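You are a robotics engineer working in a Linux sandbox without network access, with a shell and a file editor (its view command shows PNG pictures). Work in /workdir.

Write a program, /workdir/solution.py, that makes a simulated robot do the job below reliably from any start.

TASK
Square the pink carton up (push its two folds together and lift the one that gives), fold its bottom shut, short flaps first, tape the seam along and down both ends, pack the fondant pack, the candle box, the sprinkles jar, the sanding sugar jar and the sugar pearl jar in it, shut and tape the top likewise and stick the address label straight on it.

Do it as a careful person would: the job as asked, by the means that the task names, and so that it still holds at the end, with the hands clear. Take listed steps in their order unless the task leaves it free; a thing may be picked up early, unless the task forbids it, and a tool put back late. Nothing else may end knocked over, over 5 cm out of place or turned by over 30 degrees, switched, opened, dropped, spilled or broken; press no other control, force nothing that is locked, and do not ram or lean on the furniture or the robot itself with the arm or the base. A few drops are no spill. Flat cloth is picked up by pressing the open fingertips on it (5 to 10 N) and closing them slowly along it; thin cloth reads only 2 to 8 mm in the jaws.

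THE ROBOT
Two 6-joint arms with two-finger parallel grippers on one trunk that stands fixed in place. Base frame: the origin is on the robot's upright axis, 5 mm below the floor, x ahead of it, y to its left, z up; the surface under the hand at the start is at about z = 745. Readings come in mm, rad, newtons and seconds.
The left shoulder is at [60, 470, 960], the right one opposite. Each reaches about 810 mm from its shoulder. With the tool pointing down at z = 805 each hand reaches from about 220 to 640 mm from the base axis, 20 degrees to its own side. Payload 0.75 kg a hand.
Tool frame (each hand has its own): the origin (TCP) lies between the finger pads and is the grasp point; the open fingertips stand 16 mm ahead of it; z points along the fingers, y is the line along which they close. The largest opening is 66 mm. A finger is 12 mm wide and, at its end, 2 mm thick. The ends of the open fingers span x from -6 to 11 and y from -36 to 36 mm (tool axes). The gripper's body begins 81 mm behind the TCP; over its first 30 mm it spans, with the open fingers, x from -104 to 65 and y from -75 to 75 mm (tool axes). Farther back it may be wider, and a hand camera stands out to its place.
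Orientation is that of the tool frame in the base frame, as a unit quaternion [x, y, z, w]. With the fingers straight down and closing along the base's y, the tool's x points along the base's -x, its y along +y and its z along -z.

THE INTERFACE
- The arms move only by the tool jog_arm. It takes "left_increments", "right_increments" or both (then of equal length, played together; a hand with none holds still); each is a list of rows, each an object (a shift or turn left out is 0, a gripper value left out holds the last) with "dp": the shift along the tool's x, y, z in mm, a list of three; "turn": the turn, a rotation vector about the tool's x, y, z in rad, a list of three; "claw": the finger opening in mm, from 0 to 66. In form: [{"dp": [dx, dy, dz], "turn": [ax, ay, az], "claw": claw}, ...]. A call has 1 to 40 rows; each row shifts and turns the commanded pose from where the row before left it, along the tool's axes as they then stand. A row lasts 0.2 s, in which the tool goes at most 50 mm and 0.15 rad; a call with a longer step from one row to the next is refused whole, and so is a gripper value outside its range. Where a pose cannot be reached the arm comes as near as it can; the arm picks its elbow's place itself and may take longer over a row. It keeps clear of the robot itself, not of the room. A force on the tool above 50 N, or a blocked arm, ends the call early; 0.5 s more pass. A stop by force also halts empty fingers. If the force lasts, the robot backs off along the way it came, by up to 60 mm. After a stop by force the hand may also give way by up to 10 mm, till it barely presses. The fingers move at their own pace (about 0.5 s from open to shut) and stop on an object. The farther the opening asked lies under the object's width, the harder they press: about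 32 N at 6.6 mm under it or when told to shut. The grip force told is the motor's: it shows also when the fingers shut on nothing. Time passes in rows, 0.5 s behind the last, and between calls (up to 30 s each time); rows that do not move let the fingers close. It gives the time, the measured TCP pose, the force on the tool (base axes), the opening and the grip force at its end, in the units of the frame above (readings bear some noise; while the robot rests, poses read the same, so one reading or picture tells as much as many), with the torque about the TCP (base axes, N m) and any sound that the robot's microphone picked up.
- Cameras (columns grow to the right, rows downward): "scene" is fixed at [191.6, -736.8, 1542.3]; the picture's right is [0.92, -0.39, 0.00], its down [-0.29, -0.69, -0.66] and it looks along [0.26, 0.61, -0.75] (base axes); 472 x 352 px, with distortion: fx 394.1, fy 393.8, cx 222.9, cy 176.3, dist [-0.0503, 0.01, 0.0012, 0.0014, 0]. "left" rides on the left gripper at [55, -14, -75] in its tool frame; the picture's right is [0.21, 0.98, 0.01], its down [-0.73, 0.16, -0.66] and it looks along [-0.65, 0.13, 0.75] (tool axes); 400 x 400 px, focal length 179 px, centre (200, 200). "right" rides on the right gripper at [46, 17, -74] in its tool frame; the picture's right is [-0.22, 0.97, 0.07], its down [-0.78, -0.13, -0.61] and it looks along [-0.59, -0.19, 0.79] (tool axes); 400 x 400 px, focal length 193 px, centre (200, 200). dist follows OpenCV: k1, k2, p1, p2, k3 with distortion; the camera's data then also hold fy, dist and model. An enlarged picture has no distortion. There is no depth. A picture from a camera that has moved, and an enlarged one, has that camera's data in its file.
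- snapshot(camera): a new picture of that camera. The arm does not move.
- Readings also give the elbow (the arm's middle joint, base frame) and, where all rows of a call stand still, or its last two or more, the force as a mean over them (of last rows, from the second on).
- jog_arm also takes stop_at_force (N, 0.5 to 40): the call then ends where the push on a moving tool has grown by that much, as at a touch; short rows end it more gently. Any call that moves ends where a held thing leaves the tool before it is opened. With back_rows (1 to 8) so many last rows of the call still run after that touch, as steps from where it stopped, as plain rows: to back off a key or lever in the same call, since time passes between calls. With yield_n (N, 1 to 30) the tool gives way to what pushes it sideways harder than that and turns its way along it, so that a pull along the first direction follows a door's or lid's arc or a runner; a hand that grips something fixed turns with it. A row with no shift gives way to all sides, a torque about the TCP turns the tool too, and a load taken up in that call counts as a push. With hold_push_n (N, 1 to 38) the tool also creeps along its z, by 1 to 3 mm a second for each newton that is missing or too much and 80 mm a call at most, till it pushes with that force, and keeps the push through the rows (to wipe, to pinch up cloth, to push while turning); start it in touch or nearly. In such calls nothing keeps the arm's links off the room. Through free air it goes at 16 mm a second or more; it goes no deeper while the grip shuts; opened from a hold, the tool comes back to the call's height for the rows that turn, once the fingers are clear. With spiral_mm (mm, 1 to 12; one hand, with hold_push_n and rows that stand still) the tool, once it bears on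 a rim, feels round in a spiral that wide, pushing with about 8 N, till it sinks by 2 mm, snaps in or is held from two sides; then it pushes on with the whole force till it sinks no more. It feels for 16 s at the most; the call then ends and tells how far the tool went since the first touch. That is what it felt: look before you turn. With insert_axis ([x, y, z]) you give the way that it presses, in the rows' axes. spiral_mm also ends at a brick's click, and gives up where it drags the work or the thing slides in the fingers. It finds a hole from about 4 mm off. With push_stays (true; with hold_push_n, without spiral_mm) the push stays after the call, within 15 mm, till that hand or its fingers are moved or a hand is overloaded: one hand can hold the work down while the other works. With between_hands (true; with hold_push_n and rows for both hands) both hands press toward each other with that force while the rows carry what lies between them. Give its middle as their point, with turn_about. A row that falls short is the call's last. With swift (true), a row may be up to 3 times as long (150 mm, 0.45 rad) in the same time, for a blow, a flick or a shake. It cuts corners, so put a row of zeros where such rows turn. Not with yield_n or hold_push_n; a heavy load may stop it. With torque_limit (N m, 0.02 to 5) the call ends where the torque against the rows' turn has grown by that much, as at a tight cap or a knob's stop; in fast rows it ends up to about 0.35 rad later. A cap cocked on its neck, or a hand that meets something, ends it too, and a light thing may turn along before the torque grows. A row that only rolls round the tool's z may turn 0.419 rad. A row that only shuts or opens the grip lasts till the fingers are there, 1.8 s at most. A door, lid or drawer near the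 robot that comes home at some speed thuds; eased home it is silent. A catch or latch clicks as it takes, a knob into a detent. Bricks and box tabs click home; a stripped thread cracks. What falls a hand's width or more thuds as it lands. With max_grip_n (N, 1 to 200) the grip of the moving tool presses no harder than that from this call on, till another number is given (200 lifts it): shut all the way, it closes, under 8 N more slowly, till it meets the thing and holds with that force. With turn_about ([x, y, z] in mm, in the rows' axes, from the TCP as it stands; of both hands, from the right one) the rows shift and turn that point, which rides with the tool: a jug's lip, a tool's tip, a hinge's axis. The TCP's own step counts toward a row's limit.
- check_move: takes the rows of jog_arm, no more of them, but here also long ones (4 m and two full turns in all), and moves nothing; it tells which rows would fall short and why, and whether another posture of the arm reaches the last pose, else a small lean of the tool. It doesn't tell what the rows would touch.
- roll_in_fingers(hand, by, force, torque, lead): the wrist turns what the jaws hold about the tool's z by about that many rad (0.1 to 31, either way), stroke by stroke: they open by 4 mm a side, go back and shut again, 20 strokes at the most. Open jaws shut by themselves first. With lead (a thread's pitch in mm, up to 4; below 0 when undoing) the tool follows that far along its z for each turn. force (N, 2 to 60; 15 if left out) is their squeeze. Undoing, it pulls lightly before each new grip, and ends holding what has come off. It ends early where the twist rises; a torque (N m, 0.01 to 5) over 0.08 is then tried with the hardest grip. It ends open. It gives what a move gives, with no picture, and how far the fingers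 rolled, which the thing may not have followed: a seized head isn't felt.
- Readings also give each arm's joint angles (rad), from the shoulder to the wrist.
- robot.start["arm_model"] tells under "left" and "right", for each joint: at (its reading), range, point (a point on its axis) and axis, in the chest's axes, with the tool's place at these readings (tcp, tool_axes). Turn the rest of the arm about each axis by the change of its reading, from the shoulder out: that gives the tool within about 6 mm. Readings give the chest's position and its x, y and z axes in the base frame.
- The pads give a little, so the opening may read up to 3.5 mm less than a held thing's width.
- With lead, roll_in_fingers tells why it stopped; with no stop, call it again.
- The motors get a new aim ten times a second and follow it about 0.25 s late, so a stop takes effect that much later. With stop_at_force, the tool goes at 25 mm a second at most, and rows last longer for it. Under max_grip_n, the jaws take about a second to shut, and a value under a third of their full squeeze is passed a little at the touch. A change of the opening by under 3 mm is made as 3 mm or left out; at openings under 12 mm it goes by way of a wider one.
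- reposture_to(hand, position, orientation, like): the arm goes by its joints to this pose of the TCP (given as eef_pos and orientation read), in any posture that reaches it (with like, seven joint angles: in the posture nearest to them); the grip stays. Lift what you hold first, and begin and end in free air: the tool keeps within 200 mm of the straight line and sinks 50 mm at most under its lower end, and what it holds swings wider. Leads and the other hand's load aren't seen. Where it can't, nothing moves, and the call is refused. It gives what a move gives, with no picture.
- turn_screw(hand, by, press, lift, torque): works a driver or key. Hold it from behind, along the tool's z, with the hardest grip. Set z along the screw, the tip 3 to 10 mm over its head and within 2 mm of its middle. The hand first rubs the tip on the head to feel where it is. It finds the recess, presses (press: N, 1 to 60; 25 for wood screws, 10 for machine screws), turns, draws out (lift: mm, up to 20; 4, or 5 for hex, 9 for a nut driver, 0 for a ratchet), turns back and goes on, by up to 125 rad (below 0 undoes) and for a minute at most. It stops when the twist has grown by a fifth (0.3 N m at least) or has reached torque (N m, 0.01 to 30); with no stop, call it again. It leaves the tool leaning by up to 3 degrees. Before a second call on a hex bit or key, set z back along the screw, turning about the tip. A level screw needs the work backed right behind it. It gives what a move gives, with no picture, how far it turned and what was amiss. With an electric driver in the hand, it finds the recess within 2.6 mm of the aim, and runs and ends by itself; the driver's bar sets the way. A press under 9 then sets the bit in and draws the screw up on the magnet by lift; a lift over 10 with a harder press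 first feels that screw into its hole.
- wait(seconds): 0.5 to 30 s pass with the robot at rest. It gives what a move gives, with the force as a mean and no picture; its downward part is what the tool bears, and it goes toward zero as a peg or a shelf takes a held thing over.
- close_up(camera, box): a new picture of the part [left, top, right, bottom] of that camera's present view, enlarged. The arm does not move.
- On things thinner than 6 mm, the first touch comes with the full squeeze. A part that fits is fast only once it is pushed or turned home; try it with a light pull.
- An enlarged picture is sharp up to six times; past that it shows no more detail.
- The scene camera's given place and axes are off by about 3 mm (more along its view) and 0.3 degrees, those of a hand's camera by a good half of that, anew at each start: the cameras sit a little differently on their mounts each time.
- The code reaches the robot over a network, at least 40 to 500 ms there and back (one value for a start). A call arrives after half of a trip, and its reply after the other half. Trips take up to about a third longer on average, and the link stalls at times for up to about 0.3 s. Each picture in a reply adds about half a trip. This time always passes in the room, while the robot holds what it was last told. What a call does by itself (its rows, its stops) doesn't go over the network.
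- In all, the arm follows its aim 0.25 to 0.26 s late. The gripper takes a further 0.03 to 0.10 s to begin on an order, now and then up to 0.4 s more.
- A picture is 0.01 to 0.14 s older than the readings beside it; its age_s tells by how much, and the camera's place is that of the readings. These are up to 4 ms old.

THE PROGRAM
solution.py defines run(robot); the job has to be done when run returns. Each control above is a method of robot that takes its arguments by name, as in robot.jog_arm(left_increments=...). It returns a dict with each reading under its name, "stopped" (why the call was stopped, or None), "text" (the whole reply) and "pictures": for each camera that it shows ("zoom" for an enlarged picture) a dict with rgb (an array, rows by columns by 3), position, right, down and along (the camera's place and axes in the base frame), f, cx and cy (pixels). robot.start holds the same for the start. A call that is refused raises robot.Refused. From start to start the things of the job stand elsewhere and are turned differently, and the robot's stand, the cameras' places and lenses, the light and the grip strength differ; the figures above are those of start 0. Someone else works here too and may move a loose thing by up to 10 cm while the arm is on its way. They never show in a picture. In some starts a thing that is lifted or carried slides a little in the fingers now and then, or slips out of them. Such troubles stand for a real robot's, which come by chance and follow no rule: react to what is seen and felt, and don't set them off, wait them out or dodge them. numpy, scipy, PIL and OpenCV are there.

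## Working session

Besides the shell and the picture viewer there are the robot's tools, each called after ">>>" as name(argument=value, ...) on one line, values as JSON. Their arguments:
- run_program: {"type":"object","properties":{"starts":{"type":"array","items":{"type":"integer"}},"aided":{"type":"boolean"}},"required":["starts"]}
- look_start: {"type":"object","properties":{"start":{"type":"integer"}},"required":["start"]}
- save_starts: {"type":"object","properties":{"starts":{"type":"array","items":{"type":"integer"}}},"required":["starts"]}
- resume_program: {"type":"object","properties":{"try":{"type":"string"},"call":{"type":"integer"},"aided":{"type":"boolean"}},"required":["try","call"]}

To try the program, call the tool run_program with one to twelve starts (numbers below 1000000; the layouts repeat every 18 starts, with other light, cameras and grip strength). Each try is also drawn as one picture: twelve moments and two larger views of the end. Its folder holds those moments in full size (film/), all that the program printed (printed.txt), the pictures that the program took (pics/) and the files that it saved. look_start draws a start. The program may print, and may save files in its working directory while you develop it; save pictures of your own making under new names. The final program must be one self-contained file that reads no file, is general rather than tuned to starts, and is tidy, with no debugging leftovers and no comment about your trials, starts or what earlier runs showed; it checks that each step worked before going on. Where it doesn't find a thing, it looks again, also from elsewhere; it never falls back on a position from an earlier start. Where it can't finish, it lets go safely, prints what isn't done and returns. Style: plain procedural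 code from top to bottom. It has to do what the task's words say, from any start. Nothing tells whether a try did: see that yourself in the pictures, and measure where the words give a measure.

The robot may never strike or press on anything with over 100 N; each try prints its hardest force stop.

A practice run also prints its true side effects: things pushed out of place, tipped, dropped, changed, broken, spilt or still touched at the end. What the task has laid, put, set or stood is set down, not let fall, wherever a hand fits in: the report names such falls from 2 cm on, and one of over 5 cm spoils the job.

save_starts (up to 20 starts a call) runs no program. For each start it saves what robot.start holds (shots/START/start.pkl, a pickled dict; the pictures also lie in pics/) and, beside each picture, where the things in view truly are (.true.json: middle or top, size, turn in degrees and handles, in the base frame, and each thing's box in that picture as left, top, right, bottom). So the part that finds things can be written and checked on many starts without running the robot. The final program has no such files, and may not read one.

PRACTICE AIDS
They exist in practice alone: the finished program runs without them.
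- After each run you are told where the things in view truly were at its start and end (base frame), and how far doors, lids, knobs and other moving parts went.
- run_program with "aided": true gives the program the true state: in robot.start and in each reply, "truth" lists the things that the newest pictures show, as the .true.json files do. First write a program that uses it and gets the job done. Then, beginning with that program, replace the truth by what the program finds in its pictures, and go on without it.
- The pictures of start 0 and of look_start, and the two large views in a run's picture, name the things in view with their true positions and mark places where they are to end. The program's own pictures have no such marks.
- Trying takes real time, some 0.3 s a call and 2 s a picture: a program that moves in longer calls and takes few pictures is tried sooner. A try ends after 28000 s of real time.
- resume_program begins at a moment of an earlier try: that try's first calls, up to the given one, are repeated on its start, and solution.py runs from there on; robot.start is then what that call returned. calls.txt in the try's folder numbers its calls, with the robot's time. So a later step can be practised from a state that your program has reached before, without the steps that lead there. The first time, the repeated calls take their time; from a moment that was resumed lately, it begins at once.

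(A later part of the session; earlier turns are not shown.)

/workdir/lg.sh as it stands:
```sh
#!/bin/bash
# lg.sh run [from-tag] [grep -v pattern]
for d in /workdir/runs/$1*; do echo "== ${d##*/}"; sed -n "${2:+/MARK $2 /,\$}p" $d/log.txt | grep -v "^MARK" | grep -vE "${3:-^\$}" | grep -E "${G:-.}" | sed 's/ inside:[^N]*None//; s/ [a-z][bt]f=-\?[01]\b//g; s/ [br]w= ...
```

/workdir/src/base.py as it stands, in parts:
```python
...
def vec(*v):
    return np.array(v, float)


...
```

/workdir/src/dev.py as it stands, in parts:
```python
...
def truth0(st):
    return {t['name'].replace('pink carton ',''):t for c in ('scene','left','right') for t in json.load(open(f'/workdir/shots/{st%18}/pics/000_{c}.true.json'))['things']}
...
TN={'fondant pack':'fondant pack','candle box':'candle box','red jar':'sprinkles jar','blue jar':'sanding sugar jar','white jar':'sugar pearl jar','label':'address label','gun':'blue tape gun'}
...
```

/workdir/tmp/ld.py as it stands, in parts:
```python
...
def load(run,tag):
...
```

```bash
cd /workdir && cat src/things.py src/room.py
```

```text
# ---------------------------------------------------------------- finding the things on the table

# The colour, shape, usual size and spread of the size of each thing.
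KINDS = {"leaflet": ("white", "sheet", (40, 420, 2), (0.01, 0.01, 0.01)),
         "label": ("white", "sheet", (114, 76, 74.5), (0.01, 0.01, 1)), "gun": ("blue", "gun", (128, 20, 43.5), (0.01, 0.01, 0.01)),
         "fondant pack": ("green", "box", (76, 45, 32), (5, 4, 3)), "candle box": ("yellow", "box", (79, 42, 25), (5, 4, 3)),
         "red jar": ("red", "jar", (45, 45, 69), (3, 0.01, 6)), "blue jar": ("blue", "jar", (45, 45, 69), (3, 0.01, 6)),
         "white jar": ("white", "jar", (45, 45, 69), (3, 0.01, 6))}


def closed(mask):
    return cv2.morphologyEx(np.uint8(mask), cv2.MORPH_CLOSE, np.ones((5, 5)))


def hulls(mask):
    filled = mask.copy()
    for patch in cv2.findContours(closed(mask), cv2.RETR_LIST, cv2.CHAIN_APPROX_SIMPLE)[0]:
        cv2.fillConvexPoly(filled, cv2.convexHull(patch), 1)
    return filled


def coloured(view, colour):
    """Where a picture shows a colour, with the white print on a pack. The carton's pink tells the camera's colour cast."""
    cast = S["pink"][view["camera"]] - (0.32, 0.06)
    red, blue = np.moveaxis(view["tint"] - cast, -1, 0)
    wood = S["wood"][view["camera"]] - cast
    masks = {"red": (red > 0.62) & (blue > -0.3), "blue": blue - red > 0.4, "green": (red < -0.1) & (blue < -0.1),
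             "yellow": (np.abs(red - 0.1) < 0.18) & (blue < min(wood[1] - 0.22, -0.6)),
             "white": (np.hypot(red, blue) < 0.12) & (view["light"] > 0.8 * S["bright"][view["camera"]])}
    mask, white = np.uint8(masks[colour] & (view["light"] > 55)), closed(masks["white"])
    if colour in ("green", "yellow"):
        count, labels = cv2.connectedComponents(white)
        within = np.bincount(labels.ravel(), hulls(mask).ravel(), count) / np.bincount(labels.ravel())
        mask = hulls(mask | swollen(white & (within[labels] > 0.2), 2 if view["camera"] in HANDS else 1))
    return np.float32(white if colour == "white" else mask)


def prisms(shape, length, width, height):
    """The parts of a thing that bear its colour: each one's outline from above, its foot and its top."""
    square, circle = vec((1, 1), (-1, 1), (-1, -1), (1, -1)) / 2, 0.51 * np.array([heading(deg)[:2] for deg in range(0, 360, 30)])
    return {"sheet": [(square * (length, width), height - 0.2, height)], "box": [(square * (length, width), 0, height)],
            "jar": [(circle * length, height - 14, height)],
            "gun": [(square * (length, width) + (4, 0), 14.5, height), (circle * 75 + (132, 27), 54, 55)]}[shape]


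def thing_faces(shape, x, y, yaw, *size):
    faces = []
    for ring, foot, top in prisms(shape, *size):
        low, high = np.insert(ring, 2, foot, 1), np.insert(ring, 2, top, 1)
        faces += [(low[i - 1], low[i], high[i], high[i - 1]) for i in range(len(ring))]
        faces += [(high[i], high[i + 1], high[-i - 2], high[-i - 1]) for i in range(len(ring) // 2 - 1)]
    return np.array(faces) @ spin(UP, yaw).T + (x, y, S["table"])


def note(name, numbers):
    """Keep a thing's place, turn and size, and the room that it takes."""
    numbers[2] = numbers[2] if name == "gun" else wrap(numbers[2], 180)
    numbers[4] = numbers[3] if "jar" in name else numbers[4]
    S["seen"][name] = numbers
    foot, axes, (length, width, height) = vec(*numbers[:2], S["table"]), spin(UP, numbers[2]), numbers[3:]
    middle, size = {"leaflet": ((50, 0, 130), (10, 420, 297)), "label": ((14, 0, 37.5), (142, 120, 75)),
                    "gun": ((132, 27, 29), (112, 112, 58))}.get(name, ((0, 0, height / 2), (length + 1.5, width + 1.5, height)))
    S["things"][name] = block(foot + axes @ middle, axes @ spin(vec(0, 1, 0), 26 * (name == "leaflet")), size, "jar" in name or name == "gun")
    if name == "gun":
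        S["things"]["handle"] = block(foot + 29 * UP, axes, (122, 22, 30))
        S["things"]["roller"] = block(foot + axes @ (195, -25, 29), axes, (105, 45, 58))


def seek(name, views, within=140):
    """Look for a thing in the views, so far from where it was last seen. Tells whether it was found."""
    colour, shape, size, spread = KINDS[name]
    last = S["seen"].get(name)
    if last is not None:
        size, spread = last[3:], (0.01, 0.01, 0.01)
    grid, maps = plan_grid(S["table"] + size[2] - 3), [coloured(view, colour) for view in views]
    plans = np.array([sample(np.where(blackish(view) & (shown == 0) & (name != "label"), np.nan, shown), project(view, grid))
                      for view, shown in zip(views, maps)])
    plan = np.float32(np.nansum(plans, 0) / (np.isfinite(plans).sum(0) + 0.2))
    allowed = S["top"] & (last is None or np.linalg.norm(grid[..., :2] - last[:2], axis=2) < within)
    if colour == "white" and name != "leaflet":
        allowed &= gaps(grid, [S["things"]["leaflet"]]) > 25
    places = []
    for yaw in range(-90, {"jar": -89, "gun": 270}.get(shape, 90), 10):
        body = np.zeros((101, 101), np.uint8)
        for ring, _, _ in prisms(shape, *size):
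            cv2.fillConvexPoly(body, np.int32(400 + 2 * ring @ spin(UP, yaw)[1::-1, :2].T), 1, shift=3)
        border = swollen(body, 4) & ~swollen(body, 1)
        score = allowed * cv2.filter2D(plan, -1, np.float32(body / body.sum() - border / border.sum()), borderType=cv2.BORDER_CONSTANT)
        places.append((score.max(), *grid.reshape(-1, 3)[score.argmax(), :2], yaw))
    score, *place = max(places)

    def scene(numbers):
        faces = thing_faces(shape, *numbers)
        return [(view, faces) for view in views]

    numbers, doubt, agree = fit(scene, np.r_[place, size], np.r_[8, 8, 0.01 if shape == "jar" else 8, spread], maps, (6, 4, 3, 2))
    S["dbg"] = score, doubt, agree
    seen_log(name, numbers, score, doubt, agree)
    if score < 0.12 or doubt[:2].max() > 4 + 9 * (name == "leaflet"):
        return False
    note(name, numbers)
    return True


def look_for(name, hand):
    """Find a thing anew from where the hand is, or else from elsewhere."""
    views = [snap(hand), snap("scene")]
    if not seek(name, views):
        for x, y in ((300, 330), (420, 200), (300, 100)):
            place = vec(x, SIDE[hand] * y - 150 * (hand == "right"), S["table"])
            travel(**{hand: [aloft(hand, *aimed(hand), 250), onto(hand, looking(place + 330 * UP, place + (100, 0, 0), 0))]})
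            views.append(snap(hand))
        if not seek(name, views[2:] + [snap("scene")], 2000):
            raise Failed(f"the {name} is not to be seen")
    elif KINDS[name][1] == "box":
        seek(name, [enlarged(views[0], S["things"][name]["centre"], 80)], 40)


def find_table(views):
    """Note the table's tint, and which points of the plan lie on the table."""
    grid, plans = plan_grid(S["table"]), []
    S["wood"], S["bright"] = {}, {}
    for camera in S["pink"]:
        own = [view for view in views if view["camera"] == camera]
        seen = np.vstack([sample(np.dstack([view["tint"], view["light"], pink(view)]), project(view, grid[45:110:2, 60:270:2])) for view in own])
        S["wood"][camera], S["bright"][camera] = np.median(seen[seen[..., 3] < 0.3][:, :2], 0), np.median(seen[seen[..., 3] > 0.7][:, 2])
        plans += [sample(pink(view) + likeness(view, S["wood"][camera], (0.07, 0.12)), project(view, grid)) for view in own]
    bare = np.nansum(plans, 0) / (np.isfinite(plans).sum(0) + 0.5) > 0.45
    count, labels, stats, _ = cv2.connectedComponentsWithStats(swollen(~swollen(~bare, 3), 3).astype(np.uint8))
    top = np.zeros(bare.shape, np.uint8)
    cv2.fillConvexPoly(top, cv2.convexHull(cv2.findNonZero(np.uint8(labels == 1 + stats[1:, 4].argmax()))), 1)
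    S["top"] = top > 0
    S["edge"] = grid[S["top"] & (np.abs(grid[..., 1] - WORK_Y) < 30)][:, 0].min()


def on_table(points):
    """How far the points lie inside the table's edge."""
    inside = 4 * cv2.distanceTransform(np.uint8(S["top"]), cv2.DIST_L2, 5)
    return np.nan_to_num(sample(inside, (points[None, :, 1::-1] - plan_grid(0)[0, 0, 1::-1]) / 4)[0])


def survey():
    views, S["flat"] = calibrate(look_round())
    for hand in HANDS:
        S["aim"][hand] = S["aim"][hand] + S["offset"][hand]
        S["command"][hand] = S["command"][hand][0] + S["base"][hand], S["command"][hand][1]
    find_table(views)
    S.update({"seen": {}, "things": {}, "carton blocks": []})
    for name in KINDS:
        if not seek(name, views):
            raise Failed(f"the {name} is not to be seen")
    choose_work_place(175)


# ---------------------------------------------------------------- room for the hands

def block(centre, axes, size, round=False):
    return dict(centre=np.array(centre, float), axes=axes, size=np.array(size, float), round=round)


PLATFORM = block((0, 0, 783), np.eye(3), (356, 1200, 100))      # that the arms stand on


def gaps(points, blocks):
    """The distance from each point to the nearest of the blocks, below zero inside one."""
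    least = np.full(points.shape[:-1], 1000.0)
    for b in blocks:
        local = np.abs((points - b["centre"]) @ b["axes"])
        if b["round"]:
            local[..., 0], local[..., 1] = np.hypot(local[..., 0], local[..., 1]), 0
        out = local - b["size"] / 2
        least = np.minimum(least, np.linalg.norm(np.maximum(out, 0), axis=-1) + np.minimum(out.max(-1), 0))
    return least


def lattice(*spans):
    return np.stack(np.meshgrid(*[np.linspace(*span) for span in spans]), -1).reshape(-1, len(spans))


def footprint(thing):
    ring = np.array([heading(deg) for deg in range(0, 360, 15)])
    ring = ring / (1 if thing["round"] else np.abs(ring).max(1)[:, None])
    return thing["centre"] + (np.vstack([ring, ring + UP]) * thing["size"] / 2) @ thing["axes"].T


FINGERS = lattice((-1, 1, 3), (-1, 1, 2), (0, 1, 7)).T
GRIPPER = np.vstack([lattice((-25, 25, 2), (-75, 75, 9), (-111, -81, 3)), lattice((40, 65, 2), (-30, 30, 4), (-100, -70, 3)),
                     lattice((-111, -60, 4), (-21, 21, 3), (-140, -96, 3)), lattice((-35, 35, 3), (-35, 35, 3), (-200, -120, 4))])


def hand_points(p, R, claw):
    u, v, t = FINGERS
    fingers = np.column_stack([u * (7 + 23 * t), v * (claw / 2 + 2 + 19 * np.minimum(1.8 * t, 1)), TIP - 97 * t])
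    return p + np.vstack([fingers, GRIPPER]) @ R.T


def stretch(hand, p, R):
    return np.linalg.norm(p - HAND * R[:, 2] - vec(60, 470 * SIDE[hand], 960) - S["base"][hand])


def reaches(hand, *path, most=592):
    """Whether the arm gets along a path with room in its joints, its elbow and its wrist never straight."""
    if max(stretch(hand, w["p"], w["R"]) for w in path) > most:
        return False
    try:
        steps = course(hand, *path)
    except Failed:
        return False
    return joint_room(steps) > 0.08 and steps[:, 4].min() > 0.2


def obstacles(but=None):
    return [b for name, b in S["things"].items() if name != but] + S["carton blocks"] + [PLATFORM]
```

```bash
cd /workdir && W=220 ./lg.sh 127_start15 | head -40; cat src/dev.py | sed -n 1,150p | grep -n "def " 
```

```text
== 127_start15
[1] restate left [0 0 0 0 0 0] [0 -7 -2 0 1 0]
[2] restate right [0 0 0 0 0 0] [0 -6 -1 0 1 0]
gauge [-2.6 -0.4 -0.1]
slide 40.0 38.0 [[460.0, -297.0, -107.0], [385.0, -288.0, -93.0], [409.0, -280.0, -79.0]]
slide 40.0 38.0 [[460.0, -297.0, -107.0], [385.0, -288.0, -93.0], [409.0, -280.0, -79.0]]
[41] seen white jar [513 -96 -90] err [1.5 -0.8 0 ] sc 0.62 [0.1 0.1] [140 201]
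[44] grip white jar | r p[515 -95 797] e[2 1 0] F[-6 -5 1] w40.5
shift white jar right 17 [371.1 97.8 798 ]
[47] put | r p[374 103 820] e[3 5 21] F[-2 -2 16] w40.5
END square Failed('the white jar does not go down into its place') [('open_carton', 1488), ('lay_out', 1422), ('clear', 1068), ('shift', 1044), ('put', 1012)]
[49] TRUE lw=2 carton:[485 -225 734] y-107 t0
survey=37 
6:def log(*a):
10:    def __init__(s,robot,n=0):
12:    def take(s,r):
15:    def __getattr__(s,name):
17:        def g(**k):
28:def mark(tag):
32:def dev_begin(robot,run=None,tag=None):
40:def rep(tag='',hands=HANDS):
45:def _proj(c,P):
48:def peek(P,half=220,tag=''):
54:def tell(tag=''):
61:def dev_at(robot,run,n,tag):
73:def adopt(off=OFF6):
75:def true_carton():
89:def frame(end=-1):
93:def truth0(st):
95:def true_gun():
98:    def f(r):
103:def gunrep(C,a,m):
105:def gauge():
109:def seen_log(k,n,score,doubt,agree):
113:def carton_log(shape,n,views,inside,around,agree):
127:def dev_from(robot,run,tag):
132:    def far(b):
139:def tips():
141:def zoom(cam,P,half=40):
144:def rp(box):
147:def far_view(C=None):
```

```bash
cd /workdir && sed -n 1,150p src/dev.py; cat tmp/ld.py; cat lg.sh; grep -n seen runs/127_start15/printed.txt | head -20
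```

```text
# ================================================================ practice harness
import json, pickle, copy, os, time as _time
np.set_printoptions(precision=1,suppress=True,linewidth=200)
_LOG=open('log.txt','a')
def log(*a):
    print(*a,file=_LOG); _LOG.flush()
TR={}
class Dev:
    def __init__(s,robot,n=0):
        s.r=robot; s.n=n; s.start=robot.start; s.Refused=robot.Refused; s.take(robot.start); s.rec=open('rec.pkl','ab')
    def take(s,r):
        if r.get('truth'):
            for t in r['truth']: t['n']=s.n; TR[t['name'].replace('pink carton ','')]=t
    def __getattr__(s,name):
        f=getattr(s.r,name)
        def g(**k):
            r=f(**k); s.n+=1; s.take(r)
            d={a:b for a,b in r.items() if a not in('pictures',)}
            d['pics']={c:{a:b for a,b in p.items() if a!='rgb'} for c,p in r.get('pictures',{}).items()}
            for c,p in r.get('pictures',{}).items():
                cv2.imwrite(f'p{s.n:04d}.png',p['rgb'][:,:,::-1])
            pickle.dump((s.n,name,{a:b for a,b in k.items() if 'incre' not in a},d,copy.deepcopy({k:S.get(k) for k in('command','trim')+STATE})),s.rec); s.rec.flush()
            extra=[l for l in r.get('text','').split('\n') if l and not l.startswith(('time','left_','right_','chest','left joints','right joints','stops so far'))]
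            if extra and name not in('snapshot','close_up'): log(f'  [{s.n}]',' | '.join(extra)[:260])
            return r
        return g
def mark(tag):
    n=S['robot'].n
    pickle.dump((n,{k:v for k,v in S.items() if k!='robot'},TR),open(f'state_{tag}.pkl','wb'))
    log('MARK',tag,'call',n,'t',S['reading']['time'],_time.strftime('%H:%M:%S'))
def dev_begin(robot,run=None,tag=None):
    if run is None:
        begin(Dev(robot)); return
    import glob
    n,st,tr=pickle.load(open(glob.glob(f'/workdir/runs/{run:03d}_*/state_{tag}.pkl')[0],'rb'))
    TR.update(tr); S.update(st); S['robot']=Dev(robot,n)
    for k in STATE: S.setdefault(k,{h:np.zeros(6) for h in HANDS})
    if 'left_eef_pos' in robot.start: S['reading']=robot.start
def rep(tag='',hands=HANDS):
    s=f"[{S['robot'].n}] {tag} t={S['reading']['time']}"
    for h in ([hands] if isinstance(hands,str) else hands):
        s+=f" | {h[0]} p{pose(h)[0].astype(int)} e{(pose(h)[0]-aimed(h)[0]).round().astype(int)} F{force(h).astype(int)} M{(10*moment(h)).round().astype(int)} w{opening(h)}"
    log(s)
def _proj(c,P):
    d=np.asarray(P,float)-c['position']; z=d@c['along']
    return np.array([c['cx']+c['f']*(d@c['right'])/z,c['cy']+c['f']*(d@c['down'])/z]),c['f']/z
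def peek(P,half=220,tag=''):
    if 'devcam' not in S: S['devcam']={k:v for k,v in S['robot'].snapshot(camera='scene')['pictures']['scene'].items() if k!='rgb'}
    (u,v),k=_proj(S['devcam'],P); w=min(half*k,235); h=w*0.745
    u=np.clip(u,w,472-w); v=np.clip(v,h,352-h)
    S['robot'].close_up(camera='scene',box=[int(u-w),int(v-h),int(u+w),int(v+h)])
    tell(tag)
def tell(tag=''):
    n=S['robot'].n
    s=' '.join(f"{''.join(w[0] for w in k.split())}={t['now']:.0f}" for k,t in sorted(TR.items(),key=lambda e:e[0].split()[::-1]) if 'now' in t and t['n']==n)
    for k in ("pink carton",):
        t=TR.get(k)
        if t and t['n']==n: s+=f" {k[-6:]}:{np.array(t.get('centre',t.get('top'))).astype(int)} y{t['yaw']:.0f} t{t.get('tilt')}"
    log(f'[{n}] {tag} TRUE',s)
def dev_at(robot,run,n,tag):
    """resume at call n (a picture call, or one followed by another call) of a run"""
    import glob
    dev_begin(robot,run,tag); S['robot'].n=n
    for t in TR.values(): t['n']=min(t['n'],n-1)
    with open(glob.glob(f'/workdir/runs/{run:03d}_*/rec.pkl')[0],'rb') as f:
        while True:
            r=pickle.load(f)
            if r[0]<=n and 'left_eef_pos' in r[3]: S['reading']=r[3]
            if r[0]==n+1: S.update(r[4]); break

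OFF6={'left':np.radians([-1,.8,-.7,2.4,.7,-3.7]),'right':np.radians([-1.5,1.4,-1.5,2.7,2.9,4.7])}
def adopt(off=OFF6):
    S['offset']=off; S['aim']={h:joints_for(h,*S['command'][h],joints(h))+off[h] for h in HANDS}; S['lead']={h:np.zeros(6) for h in HANDS}; S['trim']={h:np.zeros(6) for h in HANDS}
def true_carton():
    """origin = centre of the front wall's inner face; axes a,b,n; wall angle"""
    n0=max(t['n'] for k,t in TR.items() if 'flap' in k or 'wall' in k); ts={k:t for k,t in TR.items() if t['n']==n0}
    th=next((t['now'] if k!='back wall' else 180-t['now'] for k,t in ts.items() if 'wall' in k),None)
    if th is None: th=TR['left wall']['now']
    d=vec(np.cos(np.radians(th)),0,np.sin(np.radians(th))); A=[];B=[]
    mid={'front':vec(0,0,0),'back':150*d,'left':vec(-110,0,0)+75*d,'right':vec(110,0,0)+75*d}; nn=vec(d[2],0,-d[0]); o={'front':-UP,'back':UP,'left':-nn,'right':nn}
    for k,t in ts.items():
        w=k.split()
        if w[-1]=='wall': A.append(mid[w[0]]+1.5*o[w[0]]); B.append(t['centre'])
        if k=='pink carton': A.append(-1.5*UP); B.append(t['centre'])
        if w[-1]=='flap': A.append(mid[w[0]]+1.5*o[w[0]]+vec(0,(1 if w[1]=='top' else -1)*(47 if w[0] in HANDS else 50.5),0)); B.append(t['pivot'])
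    A=np.array(A);B=np.array(B); R=Rotation.align_vectors(B-B.mean(0),A-A.mean(0))[0].as_matrix()
    return B.mean(0)-R@A.mean(0),R,th
def frame(end=-1):
    """middle of the long flaps' hinges at the upper end, seam direction (pointing right or ahead), and the direction across"""
    O,F,th=true_carton(); a=unit(F[:,0]*vec(1,1,0)); a*=np.sign(a@vec(1,-1,0))
    return O+F@vec(75*np.cos(np.radians(th)),50.5*np.sign(F[2,1]),75*np.sin(np.radians(th))),a,np.cross(UP,a)
def truth0(st):
    return {t['name'].replace('pink carton ',''):t for c in ('scene','left','right') for t in json.load(open(f'/workdir/shots/{st%18}/pics/000_{c}.true.json'))['things']}
def true_gun():
    """roller middle and gun axes in the right tool's frame"""
    g=TR['blue tape gun']; p,R=pose('right'); H=vec(*g['handles'][0]); G0=R@spin(vec(0,1,0),-10)@np.diag([-1.,1,-1])
    def f(r):
        G=rotmat(r)@G0
        return np.r_[H+G@vec(92.9,16.6,0)-g['centre'],wrap(bearing(G[:,0])-g['yaw'])*np.hypot(*G[:2,0]),np.degrees(np.arccos(G[2,2]))-g['tilt'],.5*(np.abs(G[2])@g['size']-np.diff(g['foot_top_z'])),r]
    G=rotmat(least_squares(f,vec(.01,.01,0)).x)@G0
    return R.T@(H+S['gauge']+G@vec(232,-33.5,0)-p),R.T@G
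def gunrep(C,a,m):
    P,G=true_gun(); p,R=pose('right'); log('   roller',np.array([a,m,UP])@(p+R@P-C),'in hand',(P-ROLLER).round(),np.degrees(rotvec(G@np.diag([-1.,1,-1]))),'lean %.1f'%np.degrees(np.arctan2((R@G)[:,0]@a,-(R@G)[2,0])),'skew %.1f cant %.1f'%(np.degrees((R@G)[:,2]@a),np.degrees((R@G)[2,2])))
def gauge():
    """shift from the true frame to the program's, by the flat carton"""
    O,F,th=true_carton(); S['gauge']=vec(*S['flat'][:2],S['table']+3)-O-75*F[:,0]; log('gauge',S['gauge'])
TN={'fondant pack':'fondant pack','candle box':'candle box','red jar':'sprinkles jar','blue jar':'sanding sugar jar','white jar':'sugar pearl jar','label':'address label','gun':'blue tape gun'}
def seen_log(k,n,score,doubt,agree):
    if 'gauge' not in S or TN.get(k) not in TR: return
    t=TR[TN[k]]; c=vec(*(t['handles'][0] if k=='gun' else t['centre']))+S['gauge']
    log(f"[{S['robot'].n}] seen {k}",n[:3].round(),'err',np.r_[n[:2]-c[:2],0 if 'jar' in k else wrap(n[2]-t['yaw']-90*(k=='label'),180)],f'sc {score:.2f}',doubt[:2],agree)
def carton_log(shape,n,views,inside,around,agree):
    e=''
    try:
        O,F,th=true_carton(); c={'lying_faces':O,'standing_faces':frame()[0]}.get(shape.__name__,O+75*F[:,0])+S['gauge']
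        e=np.r_[n[:2]-c[:2],wrap(n[2]-bearing(F[:,0]),180)],round(th)
    except Exception as x: pass
    log(f"[{S['robot'].n}] carton",n.round(),'err',*e,f'in {inside:.2f} out {around:.2f}',agree); tell() if len(n)>4 else 0
    pickle.dump((shape.__name__,n,S.get('height'),[{k:x for k,x in v.items() if k not in('smooth','tint','light')} for v in views],copy.deepcopy(TR)),open(f"v{S['robot'].n:04d}.pkl",'wb'))
    ims=[]
    for v in views:
        im=v['rgb'].copy()
        for ring in project(v,shape(*n)): cv2.polylines(im,[ring.round().astype(np.int32)],True,(0,255,0),1)
        ims.append(cv2.resize(im,(400,400)))
    cv2.imwrite(f"c{S['robot'].n:04d}.png",np.hstack(ims)[:,:,::-1])
def dev_from(robot,run,tag):
    """resume whichever try of the run(s) matches robot.start"""
    import glob
    best=[]
    for f in glob.glob(f'/workdir/runs/{run}*/state_{tag}.pkl'): best.append(pickle.load(open(f,'rb')))
    def far(b):
        if 'left_eef_pos' in robot.start: return sum(np.abs(np.subtract(b[1]['reading'][h+'_eef_pos'],robot.start[h+'_eef_pos'])).sum() for h in HANDS)
        return 0
    if 'left_eef_pos' not in robot.start and len(best)>1: robot.start=robot.wait(seconds=.5); k=1
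    else: k=0
    n,st,tr=min(best,key=far); TR.update(tr); S.update(st); S['robot']=Dev(robot,n+k)
    if 'left_eef_pos' in robot.start: S['reading']=robot.start
def tips():
    C,a,m=S['box']; log('   tips',*[f"{h[0]}{(np.array([a,m,UP])@(pose(h)[0]+pose(h)[1]@vec(0,(opening(h)/2+1)*(-1 if h=='left' else 1),16)-C)).round()} F{(np.array([a,m,UP])@force(h)).round()}" for h in HANDS])
def zoom(cam,P,half=40):
    v=snap(cam); u,w=project(v,P); k=half*v['f']/((P-v['eye'])@v['axes'][:,2]); k=max(k,20); u,w=np.clip([u,w],k,399-k)
    S['robot'].close_up(camera=cam,box=[int(u-k),int(w-k),int(u+k),int(w+k)]); log('zoom',S['robot'].n)
def rp(box):
    C,a,m=box; Mz=pose('right')[1][:,2]@moment('right'); peek(C,240)
    if 'blue tape gun' in TR and 'gauge' in S: C1,a1,m1=frame(); _LOG.write('Mz %.2f moved %s'%(Mz,(np.array([a,m])@(C1+S['gauge']-C)).round())); gunrep(C1+S['gauge'],a1,m1)
def far_view(C=None):
    C,a,m=frame() if C is None else C; P=C+113*a-25*UP
    ws=[looking(C+s*a+k*m+z*UP,P,r) for s,k,z in ((200,-130,40),(180,-130,40),(160,-130,30),(150,-130,30)) for r in (0,30,-30,60,-60,90,-90)]
    travel(right=onto('right',next(w for w in ws if reaches('right',w)))); zoom('right',P,70)
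import os,sys,glob; os.chdir('/tmp')
exec(open('/workdir/solution.py').read())
log=print
def load(run,tag):
    global D,REC
    D=glob.glob(f'/workdir/runs/{run}*')[0]; n,st,tr=pickle.load(open(f'{D}/state_{tag}.pkl','rb')); S.update(st); TR.clear(); TR.update(tr)
    S['robot']=type('R',(),{'n':n}); REC={}
    with open(D+'/rec.pkl','rb') as f:
        while True:
            try: r=pickle.load(f)
            except EOFError: break
            REC[r[0]]=r
def at(n):
    k=max(k for k in REC if k<=n and 'left_eef_pos' in REC[k][3]); S['reading']=REC[k][3]; S['robot'].n=n
    for k in sorted(REC):
        if k<=n:
            for t in REC[k][3].get('truth') or []: t['n']=k; TR[t['name'].replace('pink carton ','')]=t
def view(n):
    at(n); (c,p),=REC[n][3]['pics'].items()
    return as_view(c,dict(p,rgb=cv2.imread(f'{D}/p{n:04d}.png')[:,:,::-1].copy()))
#!/bin/bash
# lg.sh run [from-tag] [grep -v pattern]
for d in /workdir/runs/$1*; do echo "== ${d##*/}"; sed -n "${2:+/MARK $2 /,\$}p" $d/log.txt | grep -v "^MARK" | grep -vE "${3:-^\$}" | grep -E "${G:-.}" | sed 's/ inside:[^N]*None//; s/ [a-z][bt]f=-\?[01]\b//g; s/ [br]w=[0-9]*//g; s/ t=[0-9.]*//; s/ M\[[^]]*\]//g; s/\[ */[/g; s/\.\([] ]\)/\1/g; s/  */ /g' | sed "${X:-}" | cut -c1-${W:-180}; grep "^MARK" $d/log.txt | awk '{printf "%s=%s ",$2,$4}'; echo; done
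```

```bash
cd /workdir && cat > tmp/t1.py <<'E'
exec(open('/workdir/tmp/ld.py').read())
import glob
for d in sorted(glob.glob('/workdir/runs/12[7]_*')+glob.glob('/workdir/runs/11[68]_*')):
    if not os.path.exists(d+'/state_survey.pkl'): continue
    load(d.split('/')[-1]+'','survey') if False else None
    n,st,tr=pickle.load(open(d+'/state_survey.pkl','rb'))
    s=d.split('/')[-1]
    T=truth0(int(s.split('start')[1]))
    out=[]
    for k,v in st['seen'].items():
        if k not in TN: continue
        t=tr.get(TN[k]) or T.get(TN[k])
        if t is None: continue
        c=vec(*(t['handles'][0] if k=='gun' else t['centre']))+st['gauge']
        e=np.linalg.norm(v[:2]-c[:2]); out.append(f"{k[:5]} {e:.0f}"+(f" {v.round()} {c.round()}" if e>6 else ''))
    print(s,*out)
E
python3 tmp/t1.py; cat src/survey.py
```

```text
116_start0 label 2 gun 2 fonda 3 candl 3 red j 3 blue  2 white 1
116_start1 label 1 gun 1 fonda 1 candl 0 red j 1 blue  2 white 1
116_start2 label 1 gun 1 fonda 1 candl 1 red j 1 blue  1 white 1
116_start3 label 1 gun 4 fonda 0 candl 1 red j 0 blue  0 white 0
116_start4 label 0 gun 1 fonda 2 candl 2 red j 1 blue  1 white 1
116_start5 label 1 gun 1 fonda 4 candl 2 red j 2 blue  4 white 4
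118_start10 label 1 gun 4 fonda 1 candl 1 red j 0 blue  1 white 1
118_start11 label 3 gun 2 fonda 1 candl 2 red j 1 blue  1 white 1
118_start12 label 2 gun 1 fonda 3 candl 3 red j 3 blue  1 white 2
118_start2 label 1 gun 1 fonda 1 candl 0 red j 1 blue  1 white 1
118_start3 label 1 gun 4 fonda 0 candl 1 red j 1 blue  0 white 0
118_start7 label 1 gun 2 fonda 2 candl 1 red j 1 blue  2 white 1
118_start9 label 2 gun 1 fonda 1 candl 1 red j 1 blue  1 white 2
127_start12 label 2 gun 1 fonda 3 candl 3 red j 2 blue  1 white 2
127_start13 label 0 gun 0 fonda 1 candl 1 red j 0 blue  1 white 0
127_start14 label 1 gun 1 fonda 1 candl 0 red j 1 blue  0 white 1
127_start15 label 2 gun 2 fonda 3 candl 3 red j 2 blue  2 white 2
127_start16 label 2 gun 1 fonda 1 candl 2 red j 1 blue  1 white 2
127_start2 label 1 gun 1 fonda 1 candl 1 red j 1 blue  1 white 1
127_start7 label 1 gun 2 fonda 2 candl 1 red j 1 blue  2 white 1
127_start9 label 2 gun 1 fonda 1 candl 1 red j 1 blue  1 white 2


# ---------------------------------------------------------------- the first look round

TABLE = 745.0           # roughly, till it is measured
MIDDLE = (440, -220)
WORK_Y = -165           # where the carton stands while it is shut and packed
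# For each hand: the TCP's x, y and height, the spot on the table that it looks at, and its roll.
TOUR = ((((350, 130, 290), (400, 110), 0), ((300, -250, 270), MIDDLE, 0)),
        (((450, 200, 250), (540, 120), 90), ((280, -100, 170), MIDDLE, 30)),
        (((300, 270, 250), (370, 220), -60), ((300, -350, 170), MIDDLE, -30)),
        (((400, 50, 250), (520, 20), -30), ((250, -300, 270), MIDDLE, -150)),
        (((500, 100, 270), MIDDLE, -120), ((500, -450, 170), MIDDLE, -60)),
        (((450, 100, 270), MIDDLE, -30), ((450, -500, 280), (520, -500), -60)),
        (((500, 100, 270), MIDDLE, 60), ((400, -420, 250), (520, -520), 30)),
        (((250, -150, 270), MIDDLE, -120), ((380, -620, 260), (480, -600), 60)),
        (((250, 100, 270), MIDDLE, 150), ((250, -450, 270), MIDDLE, 120)),
        (((250, 0, 170), MIDDLE, 30), ((250, -500, 270), MIDDLE, 180)),
        (((250, 100, 270), MIDDLE, -90), ((300, -450, 270), MIDDLE, -150)))


def look_round():
    S["mount"] = {camera: np.zeros(6) for camera in HANDS + ("scene",)}
    views = [as_view(camera, picture) for camera, picture in S["robot"].start["pictures"].items()]
    for stop in TOUR:
        travel(**{hand: onto(hand, looking(vec(*p) + TABLE * UP, vec(*spot, TABLE), roll))
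                  for hand, (p, spot, roll) in zip(HANDS, stop)})
        views += [snap(hand) for hand in HANDS]
    return views + [snap("scene")]


def plan_grid(height, step=4.0):
    """Points on a level plane over the part of the table that the hands reach."""
    x, y = np.meshgrid(np.arange(120, 820, step), np.arange(-850, 520, step), indexing="ij")
    return np.dstack([x, y, np.full_like(x, height)])


def flat_faces(x, y, yaw, table):
    """The flat carton as it is seen from above, its middle at x, y."""
    a, b = heading(yaw), heading(yaw + 90)
    parts = [(-186, -35, -47, 47, 5, 10.5), (-35, 186, -50, 50, 10.5, 10)]
    for s in (1, -1):
        parts += [(-183, -35, 47 * s, 125.5 * s, 5, 10), (-35, 183, 50 * s, 127 * s, 11, 11.5)]
    return np.array([[vec(x, y, table + h) + s * a + t * b for s, t, h in ((s0, t0, h0), (s1, t0, h1), (s1, t1, h1), (s0, t1, h0))]
                     for s0, s1, t0, t1, h0, h1 in parts])


def spot_flat_carton(view):
    """The middle and the turn of the pink oblong on the table, give or take a half turn."""
    grid = plan_grid(TABLE + 8)
    pixels = project(view, grid)
    tint = sample(view["tint"], pixels)
    tint = tint[(np.abs(tint[..., 0] - 0.35) < 0.2) & (sample(view["light"], pixels) > 100)]
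    S["pink"] = {"scene": np.median(tint[np.argsort(tint @ (0.5, 1))[-2500:]], 0)}
    score, best = np.nan_to_num(sample(pink(view), pixels) - 0.5), []
    x, y = np.meshgrid(*[4.0 * np.arange(-57, 58)] * 2, indexing="ij")
    for yaw in range(-180, 0, 3):
        a = heading(yaw)
        oblong = (np.abs(x * a[0] + y * a[1]) < 185) & (np.abs(y * a[0] - x * a[1]) < 125)
        total = cv2.filter2D(score, -1, oblong.astype(np.float32) / oblong.sum(), borderType=cv2.BORDER_CONSTANT)
        best.append((total.max(), *grid.reshape(-1, 3)[total.argmax(), :2], yaw))
    return max(best)


def calibrate(views):
    """Find the flat carton, the table's height, and how far the joints and the cameras are off their readings."""
    score, x, y, yaw = spot_flat_carton(views[-1])
    inner = vec(x, y, TABLE) + 0.5 * (rims(flat_faces(x, y, yaw, TABLE)).reshape(1, -1, 3) - (x, y, TABLE))
    for hand in HANDS:
        S["pink"][hand] = np.nanmedian(np.hstack([sample(np.where(view["light"][..., None] > 100, view["tint"], np.nan), project(view, inner))
                                                  for view in views if view["camera"] == hand])[0], 0)
    maps = [pink(view) for view in views]

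    def scene(numbers):
        S["offset"], S["base"] = dict(zip(HANDS, numbers[4:16].reshape(2, 6))), dict(zip(HANDS, numbers[16:22].reshape(2, 3)))
        S["mount"] = dict(zip(HANDS + ("scene",), numbers[22:].reshape(3, 6)))
        faces = flat_faces(*numbers[:4])
        return [(placed(view), faces) for view in views]

    spread = np.r_[15, 15, 4, 10, np.tile(np.radians([1.2, 1, 1, 3, 3, 4]), 2), np.tile([8, 2.5, 3], 2),
                   np.repeat([1.8, 0.003, 1.8, 0.003, 3, 0.005], 3)]
    numbers = fit(scene, np.r_[x, y, yaw, TABLE, np.zeros(36)], spread, maps, (30, 20, 12, 8, 5))[0]
    slit = np.array([[s * heading(numbers[2]) + t * heading(numbers[2] + 90) for s in np.arange(-48, -21)] for t in (-110, -90, -70, 70, 90, 110)])
    depth = []
    for s in (1, -1):
        lines = np.vstack([sample(np.where(blackish(view), np.nan, view["light"]), project(view, vec(*numbers[:2], numbers[3] + 10) + s * slit)) for view, _ in scene(numbers)])
        depth.append(np.nanmean(np.median(lines, 1) - lines.min(1)))
    yaw += 180 * (depth[1] > depth[0])
    numbers, doubt, agree = fit(scene, np.r_[x, y, yaw, TABLE, np.zeros(36)], spread, maps, (30, 20, 12, 8, 5, 4, 3, 2))
    S["table"] = numbers[3]
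    S["dbg"] = score, depth, doubt, agree
    return [view for view, _ in scene(numbers)], numbers[:3]
```

```bash
cd /workdir && cat src/base.py
```

```text
import re

import cv2
import numpy as np
from scipy.optimize import least_squares
from scipy.spatial.transform import Rotation

HANDS = ("left", "right")
SIDE = {"left": 1.0, "right": -1.0}
UP = np.array([0.0, 0.0, 1.0])
TIP = 16.0              # the fingertips stand this far ahead of the TCP

S = {}                  # what is known so far: the robot, its last reading, the commanded poses, the things


class Failed(Exception):
    """A step did not work and could not be put right."""


class Stopped(Failed):
    """The robot ended a move early."""


# ---------------------------------------------------------------- geometry

def vec(*v):
    return np.array(v, float)


def unit(v):
    return np.asarray(v, float) / np.linalg.norm(v)


def heading(deg):
    return vec(np.cos(np.radians(deg)), np.sin(np.radians(deg)), 0)


def bearing(v):
    return np.degrees(np.arctan2(v[1], v[0]))


def wrap(deg, period=360.0):
    return (deg + period / 2) % period - period / 2


def spin(axis, deg):
    return Rotation.from_rotvec(unit(axis) * np.radians(deg)).as_matrix()


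def rotvec(R):
    return Rotation.from_matrix(R).as_rotvec()


def rotmat(v):
    return Rotation.from_rotvec(v).as_matrix()


def aim(z, y=None, x=None):
    """Tool axes with the fingers along z, and the tool's y or x as near as can be to the one given."""
    z = unit(z)
    y = unit(np.cross(z, x)) if y is None else unit(y - z * np.dot(y, z))
    return np.column_stack([np.cross(y, z), y, z])


# ---------------------------------------------------------------- the arms

UPPER_ARM, FOREARM, HAND = 305.85, 300.0, 199.7
ELBOW_SET = np.arctan2(59.55, 300.0)
LOW = vec(-3.054, -1.815, 0.035, -3.054, -1.832, -3.054)
HIGH = vec(3.054, 1.221, 3.106, 3.054, 2.199, 3.054)
STIFFNESS = vec(50, 230, 230, 65, 45, 10)       # of the joints, N m for each radian
FRICTION = vec(4, 12, 12, 4, 3, 8) / 1000       # so many radians a joint stays behind its motor's aim
SAG = vec(15, 30, 35, 60, 60, 60) / 1000        # and at most so many it gives way under the weight
LONGEST_LEAD = 75.0     # the robot drops a command that lies farther than this from the tool
STATE = ("aim", "lead", "push", "sense")
MIRROR = np.diag([1.0, -1.0, 1.0])
TOOL_AT_ZERO = np.array([[0.0, 0, 1], [0, 1, 0], [-1, 0, 0]])


def about(i, rad):
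    c, s = np.cos(rad), np.sin(rad)
    R = np.eye(3)
    j, k = (i + 1) % 3, (i + 2) % 3
    R[j, j], R[j, k], R[k, j], R[k, k] = c, -s, s, c
    return R


def arm_points(hand, q):
    """Elbow, wrist, TCP and tool axes at the six joint angles q."""
    R = about(2, q[0]) @ about(1, q[1])
    elbow = vec(60, -470, 960) + R @ vec(59.55, 0, 300)
    R = R @ about(1, q[2] - np.pi / 2)
    wrist = elbow + FOREARM * R[:, 0]
    R = R @ about(0, q[3]) @ about(1, q[4]) @ about(0, q[5])
    M = MIRROR if hand == "left" else np.eye(3)
    return *(np.array([elbow, wrist, wrist + HAND * R[:, 0]]) @ M + S["base"][hand]), M @ R @ TOOL_AT_ZERO @ M


def joints_for(hand, p, R, near):
    """The joint angles nearest to `near` for a pose, whatever their range; None beyond the arm's length."""
    p = p - S["base"][hand]
    if hand == "left":
        p, R = MIRROR @ p, MIRROR @ R @ MIRROR
    w = p - HAND * R[:, 2] - vec(60, -470, 960)
    out, far = np.hypot(w[0], w[1]), np.linalg.norm(w)
    if not 120 < far < UPPER_ARM + FOREARM - 1:
        return None
    lift = np.arccos((UPPER_ARM ** 2 + far ** 2 - FOREARM ** 2) / (2 * UPPER_ARM * far))
    bend = np.arccos((far ** 2 - UPPER_ARM ** 2 - FOREARM ** 2) / (2 * UPPER_ARM * FOREARM))
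    q = [np.arctan2(w[1], w[0]), np.arctan2(out, w[2]) - lift - ELBOW_SET, bend + ELBOW_SET]
    W = (about(2, q[0]) @ about(1, q[1] + q[2] - np.pi / 2)).T @ R @ TOOL_AT_ZERO.T
    ways = []
    for s in (1, -1):
        way = vec(*q, np.arctan2(s * W[1, 0], -s * W[2, 0]), s * np.arccos(np.clip(W[0, 0], -1, 1)),
                  np.arctan2(s * W[0, 1], s * W[0, 2]))
        ways.append(near + wrap(way - near, 2 * np.pi))
    return min(ways, key=lambda way: np.abs(way - near).sum())


def joint_room(q):
    return -1.0 if q is None else min((q - LOW).min(), (HIGH - q).min())


def jacobian(hand, q):
    """Metres and radians at the TCP for each radian of each joint."""
    p, R = arm_points(hand, q)[2:]
    columns = []
    for nudge in 1e-5 * np.eye(6):
        p1, R1 = arm_points(hand, q + nudge)[2:]
        columns.append(np.r_[(p1 - p) / 1000, rotvec(R1 @ R.T)] / 1e-5)
    return np.column_stack(columns)


def read_pose(hand):
    r = S["reading"]
    return r[hand + "_eef_pos"] + S["base"][hand], Rotation.from_quat(r[hand + "_orientation"]).as_matrix()


def joints(hand):
    """The true joint angles: those read, put right by the offsets found in the calibration."""
    q = np.delete(np.array(S["reading"][hand + "_joint angles"], float), 2)
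    finer = joints_for(hand, *read_pose(hand), q)
    return (q if finer is None or np.abs(finer - q).max() > 0.03 else finer) + S["offset"][hand]


def pose(hand):
    return arm_points(hand, joints(hand))[2:]


def force(hand):
    return np.array(S["reading"][hand + "_wrist_force"], float)


def moment(hand):
    return np.array(S["reading"][hand + "_moment"], float)


def opening(hand):
    return S["reading"][hand + "_gripper_width"]


def aimed(hand):
    return arm_points(hand, S["aim"][hand])[2:]


def way(p=None, R=None, claw=None, push=None, q=None):
    """A way point: reached along a line, or with all joints turning evenly if they are given.

    `push` is the force that the hand is to press with there, with or without a torque about the TCP."""
    return dict(p=p, R=R, claw=claw, push=None if push is None else np.r_[push, 0, 0, 0][:6], q=q)


def lowest(hand, q):
    return hand_points(*arm_points(hand, q)[2:], 66)[:, 2].min()


def leg(hand, q0, point, speed, turn, rows=None):
    """The joint angles from q0 to a way point, one row apart; on a way by the joints the hand is kept from dipping."""
    p0, R0 = arm_points(hand, q0)[2:]
    if point["q"] is not None:
        change = point["q"] - q0
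        rates = [jacobian(hand, q0 + t * change) @ change for t in np.linspace(0, 1, 5)]
        need = max(max(np.linalg.norm(r[:3]) * 5000 / speed, np.linalg.norm(r[3:]) / turn) for r in rates)
        rows = rows or int(max(need, np.abs(change).max() / 0.2)) + 1
        steps, floor = [q0 + change * k / rows for k in range(1, rows + 1)], min(lowest(hand, q0), lowest(hand, point["q"]))
        for q in steps:
            p = arm_points(hand, q)[2]
            q[1] -= max(floor - 3 - lowest(hand, q), 0) / np.hypot(p[0] - 60, p[1] - 470 * SIDE[hand])
        return steps
    shift = np.zeros(3) if point["p"] is None else point["p"] - p0
    twist = np.zeros(3) if point["R"] is None else rotvec(R0.T @ point["R"])
    rows = rows or int(max(np.linalg.norm(shift) * 5 / speed, np.linalg.norm(twist) / turn)) + 1
    out = [q0]
    for k in range(1, rows + 1):
        out.append(joints_for(hand, p0 + shift * k / rows, R0 @ rotmat(twist * k / rows), out[-1]))
        if joint_room(out[-1]) < 0:
            raise Failed(f"the {hand} arm does not reach {np.round(p0 + shift * k / rows)}")
    return out[1:]


def ordered(hand, q, lead):
    """The pose to command so that the motors aim `lead` beyond the true joint angles q."""
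    return arm_points(hand, np.clip(q + lead - S["offset"][hand], LOW + 0.01, HIGH - 0.01))[2:]


def lead_for(hand, q, push):
    """How far the motors must aim beyond the joint angles q for the hand to press with that force and torque."""
    J = jacobian(hand, q)
    lead = J.T @ push / STIFFNESS
    return lead / max(1.0, 1000 * np.linalg.norm(J[:3] @ lead) / (0.7 * LONGEST_LEAD))


def strain(hand):
    return np.linalg.norm(S["command"][hand][0] - read_pose(hand)[0])


def state_of(hand):
    return np.array([S[key][hand] for key in STATE])


def plan_rows(paths, speed, turn):
    """For each hand its rows, the hands in time with each other.

    A row holds the joint angles, the motors' lead, the part of it that is a push, the way that each joint last
    turned (its friction acts against that), and the opening."""
    plan = {hand: [(state_of(hand), None)] for hand in paths}
    for i in range(max(len(path) for path in paths.values())):
        points = {hand: path[min(i, len(path) - 1)] for hand, path in paths.items()}
        rows = max(len(leg(hand, plan[hand][-1][0][0], point, speed, turn)) for hand, point in points.items())
        for hand, point in points.items():
            q0, _, push0, sense = plan[hand][-1][0]
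            steps = leg(hand, q0, point, speed, turn, rows)
            push1 = 0 if point["push"] is None else lead_for(hand, steps[-1], point["push"])
            for k, (before, q) in enumerate(zip([q0] + steps, steps)):
                sense = np.clip(sense + (q - before) / 0.003, -1, 1)
                push = push0 + (push1 - push0) * (k + 1) / rows
                plan[hand].append((np.array([q, S["trim"][hand] + FRICTION * sense + push, push, sense]), point["claw"]))
    return {hand: rows[1:] for hand, rows in plan.items()}


def short_rows(plan):
    """The same plan, with rows that are too long for the robot split up."""
    fine, last = {hand: [] for hand in plan}, {hand: state_of(hand) for hand in plan}
    for rows in zip(*plan.values()):
        parts = 1
        for hand, (state, _) in zip(plan, rows):
            (p0, R0), (p1, R1) = ordered(hand, *last[hand][:2]), ordered(hand, *state[:2])
            parts = max(parts, 1 + int(max(np.linalg.norm(p1 - p0) / 45, np.linalg.norm(rotvec(R0.T @ R1)) / 0.135,
                                           np.abs(state[0] - last[hand][0]).max() / 0.25)))
        for hand, (state, claw) in zip(plan, rows):
            fine[hand] += [(last[hand] + (state - last[hand]) * (k + 1) / parts, claw) for k in range(parts)]
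            last[hand] = state
    return fine


def play(plan, options):
    """Send planned rows to the robot. Gives why they were stopped, or None, and the commanded poses on the way."""
    orders, passed = {}, {}
    for hand, rows in plan.items():
        passed[hand] = [S["command"][hand]] + [ordered(hand, *state[:2]) for state, _ in rows]
        orders[hand + "_increments"] = [
            {"dp": (R0.T @ (p1 - p0)).tolist(), "turn": rotvec(R0.T @ R1).tolist(),
             **({} if claw is None else {"claw": float(claw)})}
            for (p0, R0), (p1, R1), (_, claw) in zip(passed[hand], passed[hand][1:], rows)]
    S["reading"] = S["robot"].jog_arm(**orders, **options)
    S["heard"] += S["reading"].get("heard") or ""
    return S["reading"]["stopped"] or ("out of reach" if "out of reach" in S["reading"]["text"] else None), passed


def move(left=None, right=None, speed=150, turn=0.12, **options):
    """Take the hands through way points. The move goes on when something that lay between the fingers leaves them."""
    paths = {hand: [path] if isinstance(path, dict) else path for hand, path in zip(HANDS, (left, right)) if path}
    plan, restarts, S["heard"] = plan_rows(paths, speed, turn), 0, ""
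    while any(plan.values()):
        plan = short_rows(plan)
        part = {hand: rows[:40] for hand, rows in plan.items()}
        stopped, passed = play(part, options)
        if stopped and "left the tool" in stopped and restarts < 12:
            restarts += 1
            row = re.search(r"row (\d+)", stopped)
            count = len(next(iter(plan.values())))
            done = min(int(row[1]) if row else 40, 40, count - 1)
            plan = {hand: plan.get(hand, [(state_of(hand), None)] * count)[done:] for hand in HANDS}
            for hand in HANDS:
                take_stock(hand)
        elif stopped:
            for hand in part if "row's line" in stopped else HANDS:
                take_stock(hand, passed[hand] if "row's line" in stopped else None)
            raise Stopped("a hand was " + stopped)
        else:
            for hand, rows in part.items():
                S["command"][hand] = passed[hand][-1]
                for key, value in zip(STATE, rows[-1][0]):
                    S[key][hand] = value
            plan = {hand: rows[40:] for hand, rows in plan.items()}
            for hand in HANDS if max(map(strain, HANDS)) > LONGEST_LEAD else ():
                take_stock(hand)


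def travel(left=None, right=None, speed=200, turn=0.12):
    """Move through free air, and learn from where the hands come to rest how much the joints sag there."""
    move(left, right, speed, turn)
    for hand, path in zip(HANDS, (left, right)):
        if path and (np.abs(S["aim"][hand] + S["lead"][hand] - joints(hand)) > SAG + vec(0, 0.025, 0, 0, 0, 0)).any():
            restate(hand)
        if path:
            short = S["aim"][hand] - joints(hand)
            S["trim"][hand] = np.clip(S["trim"][hand] + 0.8 * short, -SAG, SAG)
            S["aim"][hand], S["lead"][hand] = joints(hand), S["lead"][hand] + short


def restate(hand):
    """Give the robot the commanded pose outright: rows only add to it, and it is changed unasked near the robot."""
    p, R = S["command"][hand]
    before = S["aim"][hand] + S["lead"][hand] - joints(hand)
    try:
        S["reading"] = S["robot"].reposture_to(hand=hand, position=(p - S["base"][hand]).tolist(), like=list(S["reading"][hand + "_joint angles"]),
                                               orientation=Rotation.from_matrix(R).as_quat().tolist())
    except S["robot"].Refused as e:
        log('refused', e)
    log(f"[{S['robot'].n}] restate", hand, (1000 * before).astype(int), (1000 * (S["aim"][hand] + S["lead"][hand] - joints(hand))).astype(int))


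def take_stock(hand, line=None):
    """Note where a stop has left the commanded pose: on the rows' line as far as the tool got, or else at the tool."""
    p, R = read_pose(hand)
    places = [] if line else [(p, R)]
    for (p0, R0), (p1, R1) in zip(line, line[1:]) if line else []:
        t = np.clip(np.dot(p - p0, p1 - p0) / max(np.dot(p1 - p0, p1 - p0), 1e-9), 0, 1)
        places.append((p0 + t * (p1 - p0), R0 @ rotmat(t * rotvec(R0.T @ R1))))
    S["command"][hand] = min(places, key=lambda place: np.linalg.norm(place[0] - p))
    q = joints_for(hand, *S["command"][hand], joints(hand) - S["offset"][hand])
    S["aim"][hand] = joints(hand)
    S["lead"][hand] = np.zeros(6) if q is None else q + S["offset"][hand] - joints(hand)
    S["push"][hand], S["sense"][hand] = np.zeros(6), np.zeros(6)


def course(hand, *path):
    """The joint angles all along a path, begun with the wrist bent its usual way."""
    steps = [joints_for(hand, path[0]["p"], path[0]["R"], vec(0, 0, 1.5, 0, 1.5, 0))]
    if steps[0] is not None and steps[0][4] < 0:
        steps[0] = wrap(steps[0] * vec(1, 1, 1, 1, -1, 1) + np.pi * vec(0, 0, 0, 1, 0, 1), 2 * np.pi)
    if joint_room(steps[0]) < 0:
        raise Failed(f"the {hand} arm does not reach {np.round(path[0]['p'])}")
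    for point in path[1:]:
        steps += leg(hand, steps[-1], point, 150, 0.12)
    return np.array(steps)


def posture(hand, *path):
    return course(hand, *path)[0]


def onto(hand, *path):
    """A way point that takes the arm by its joints to the beginning of a path."""
    return way(q=posture(hand, *path), claw=path[0]["claw"])


def begin(robot):
    S.update(robot=robot, reading=robot.start, command={}, base={hand: np.zeros(3) for hand in HANDS})
    for key in STATE + ("trim", "offset"):
        S[key] = {hand: np.zeros(6) for hand in HANDS}
    for hand in HANDS:
        take_stock(hand)
        restate(hand)
```

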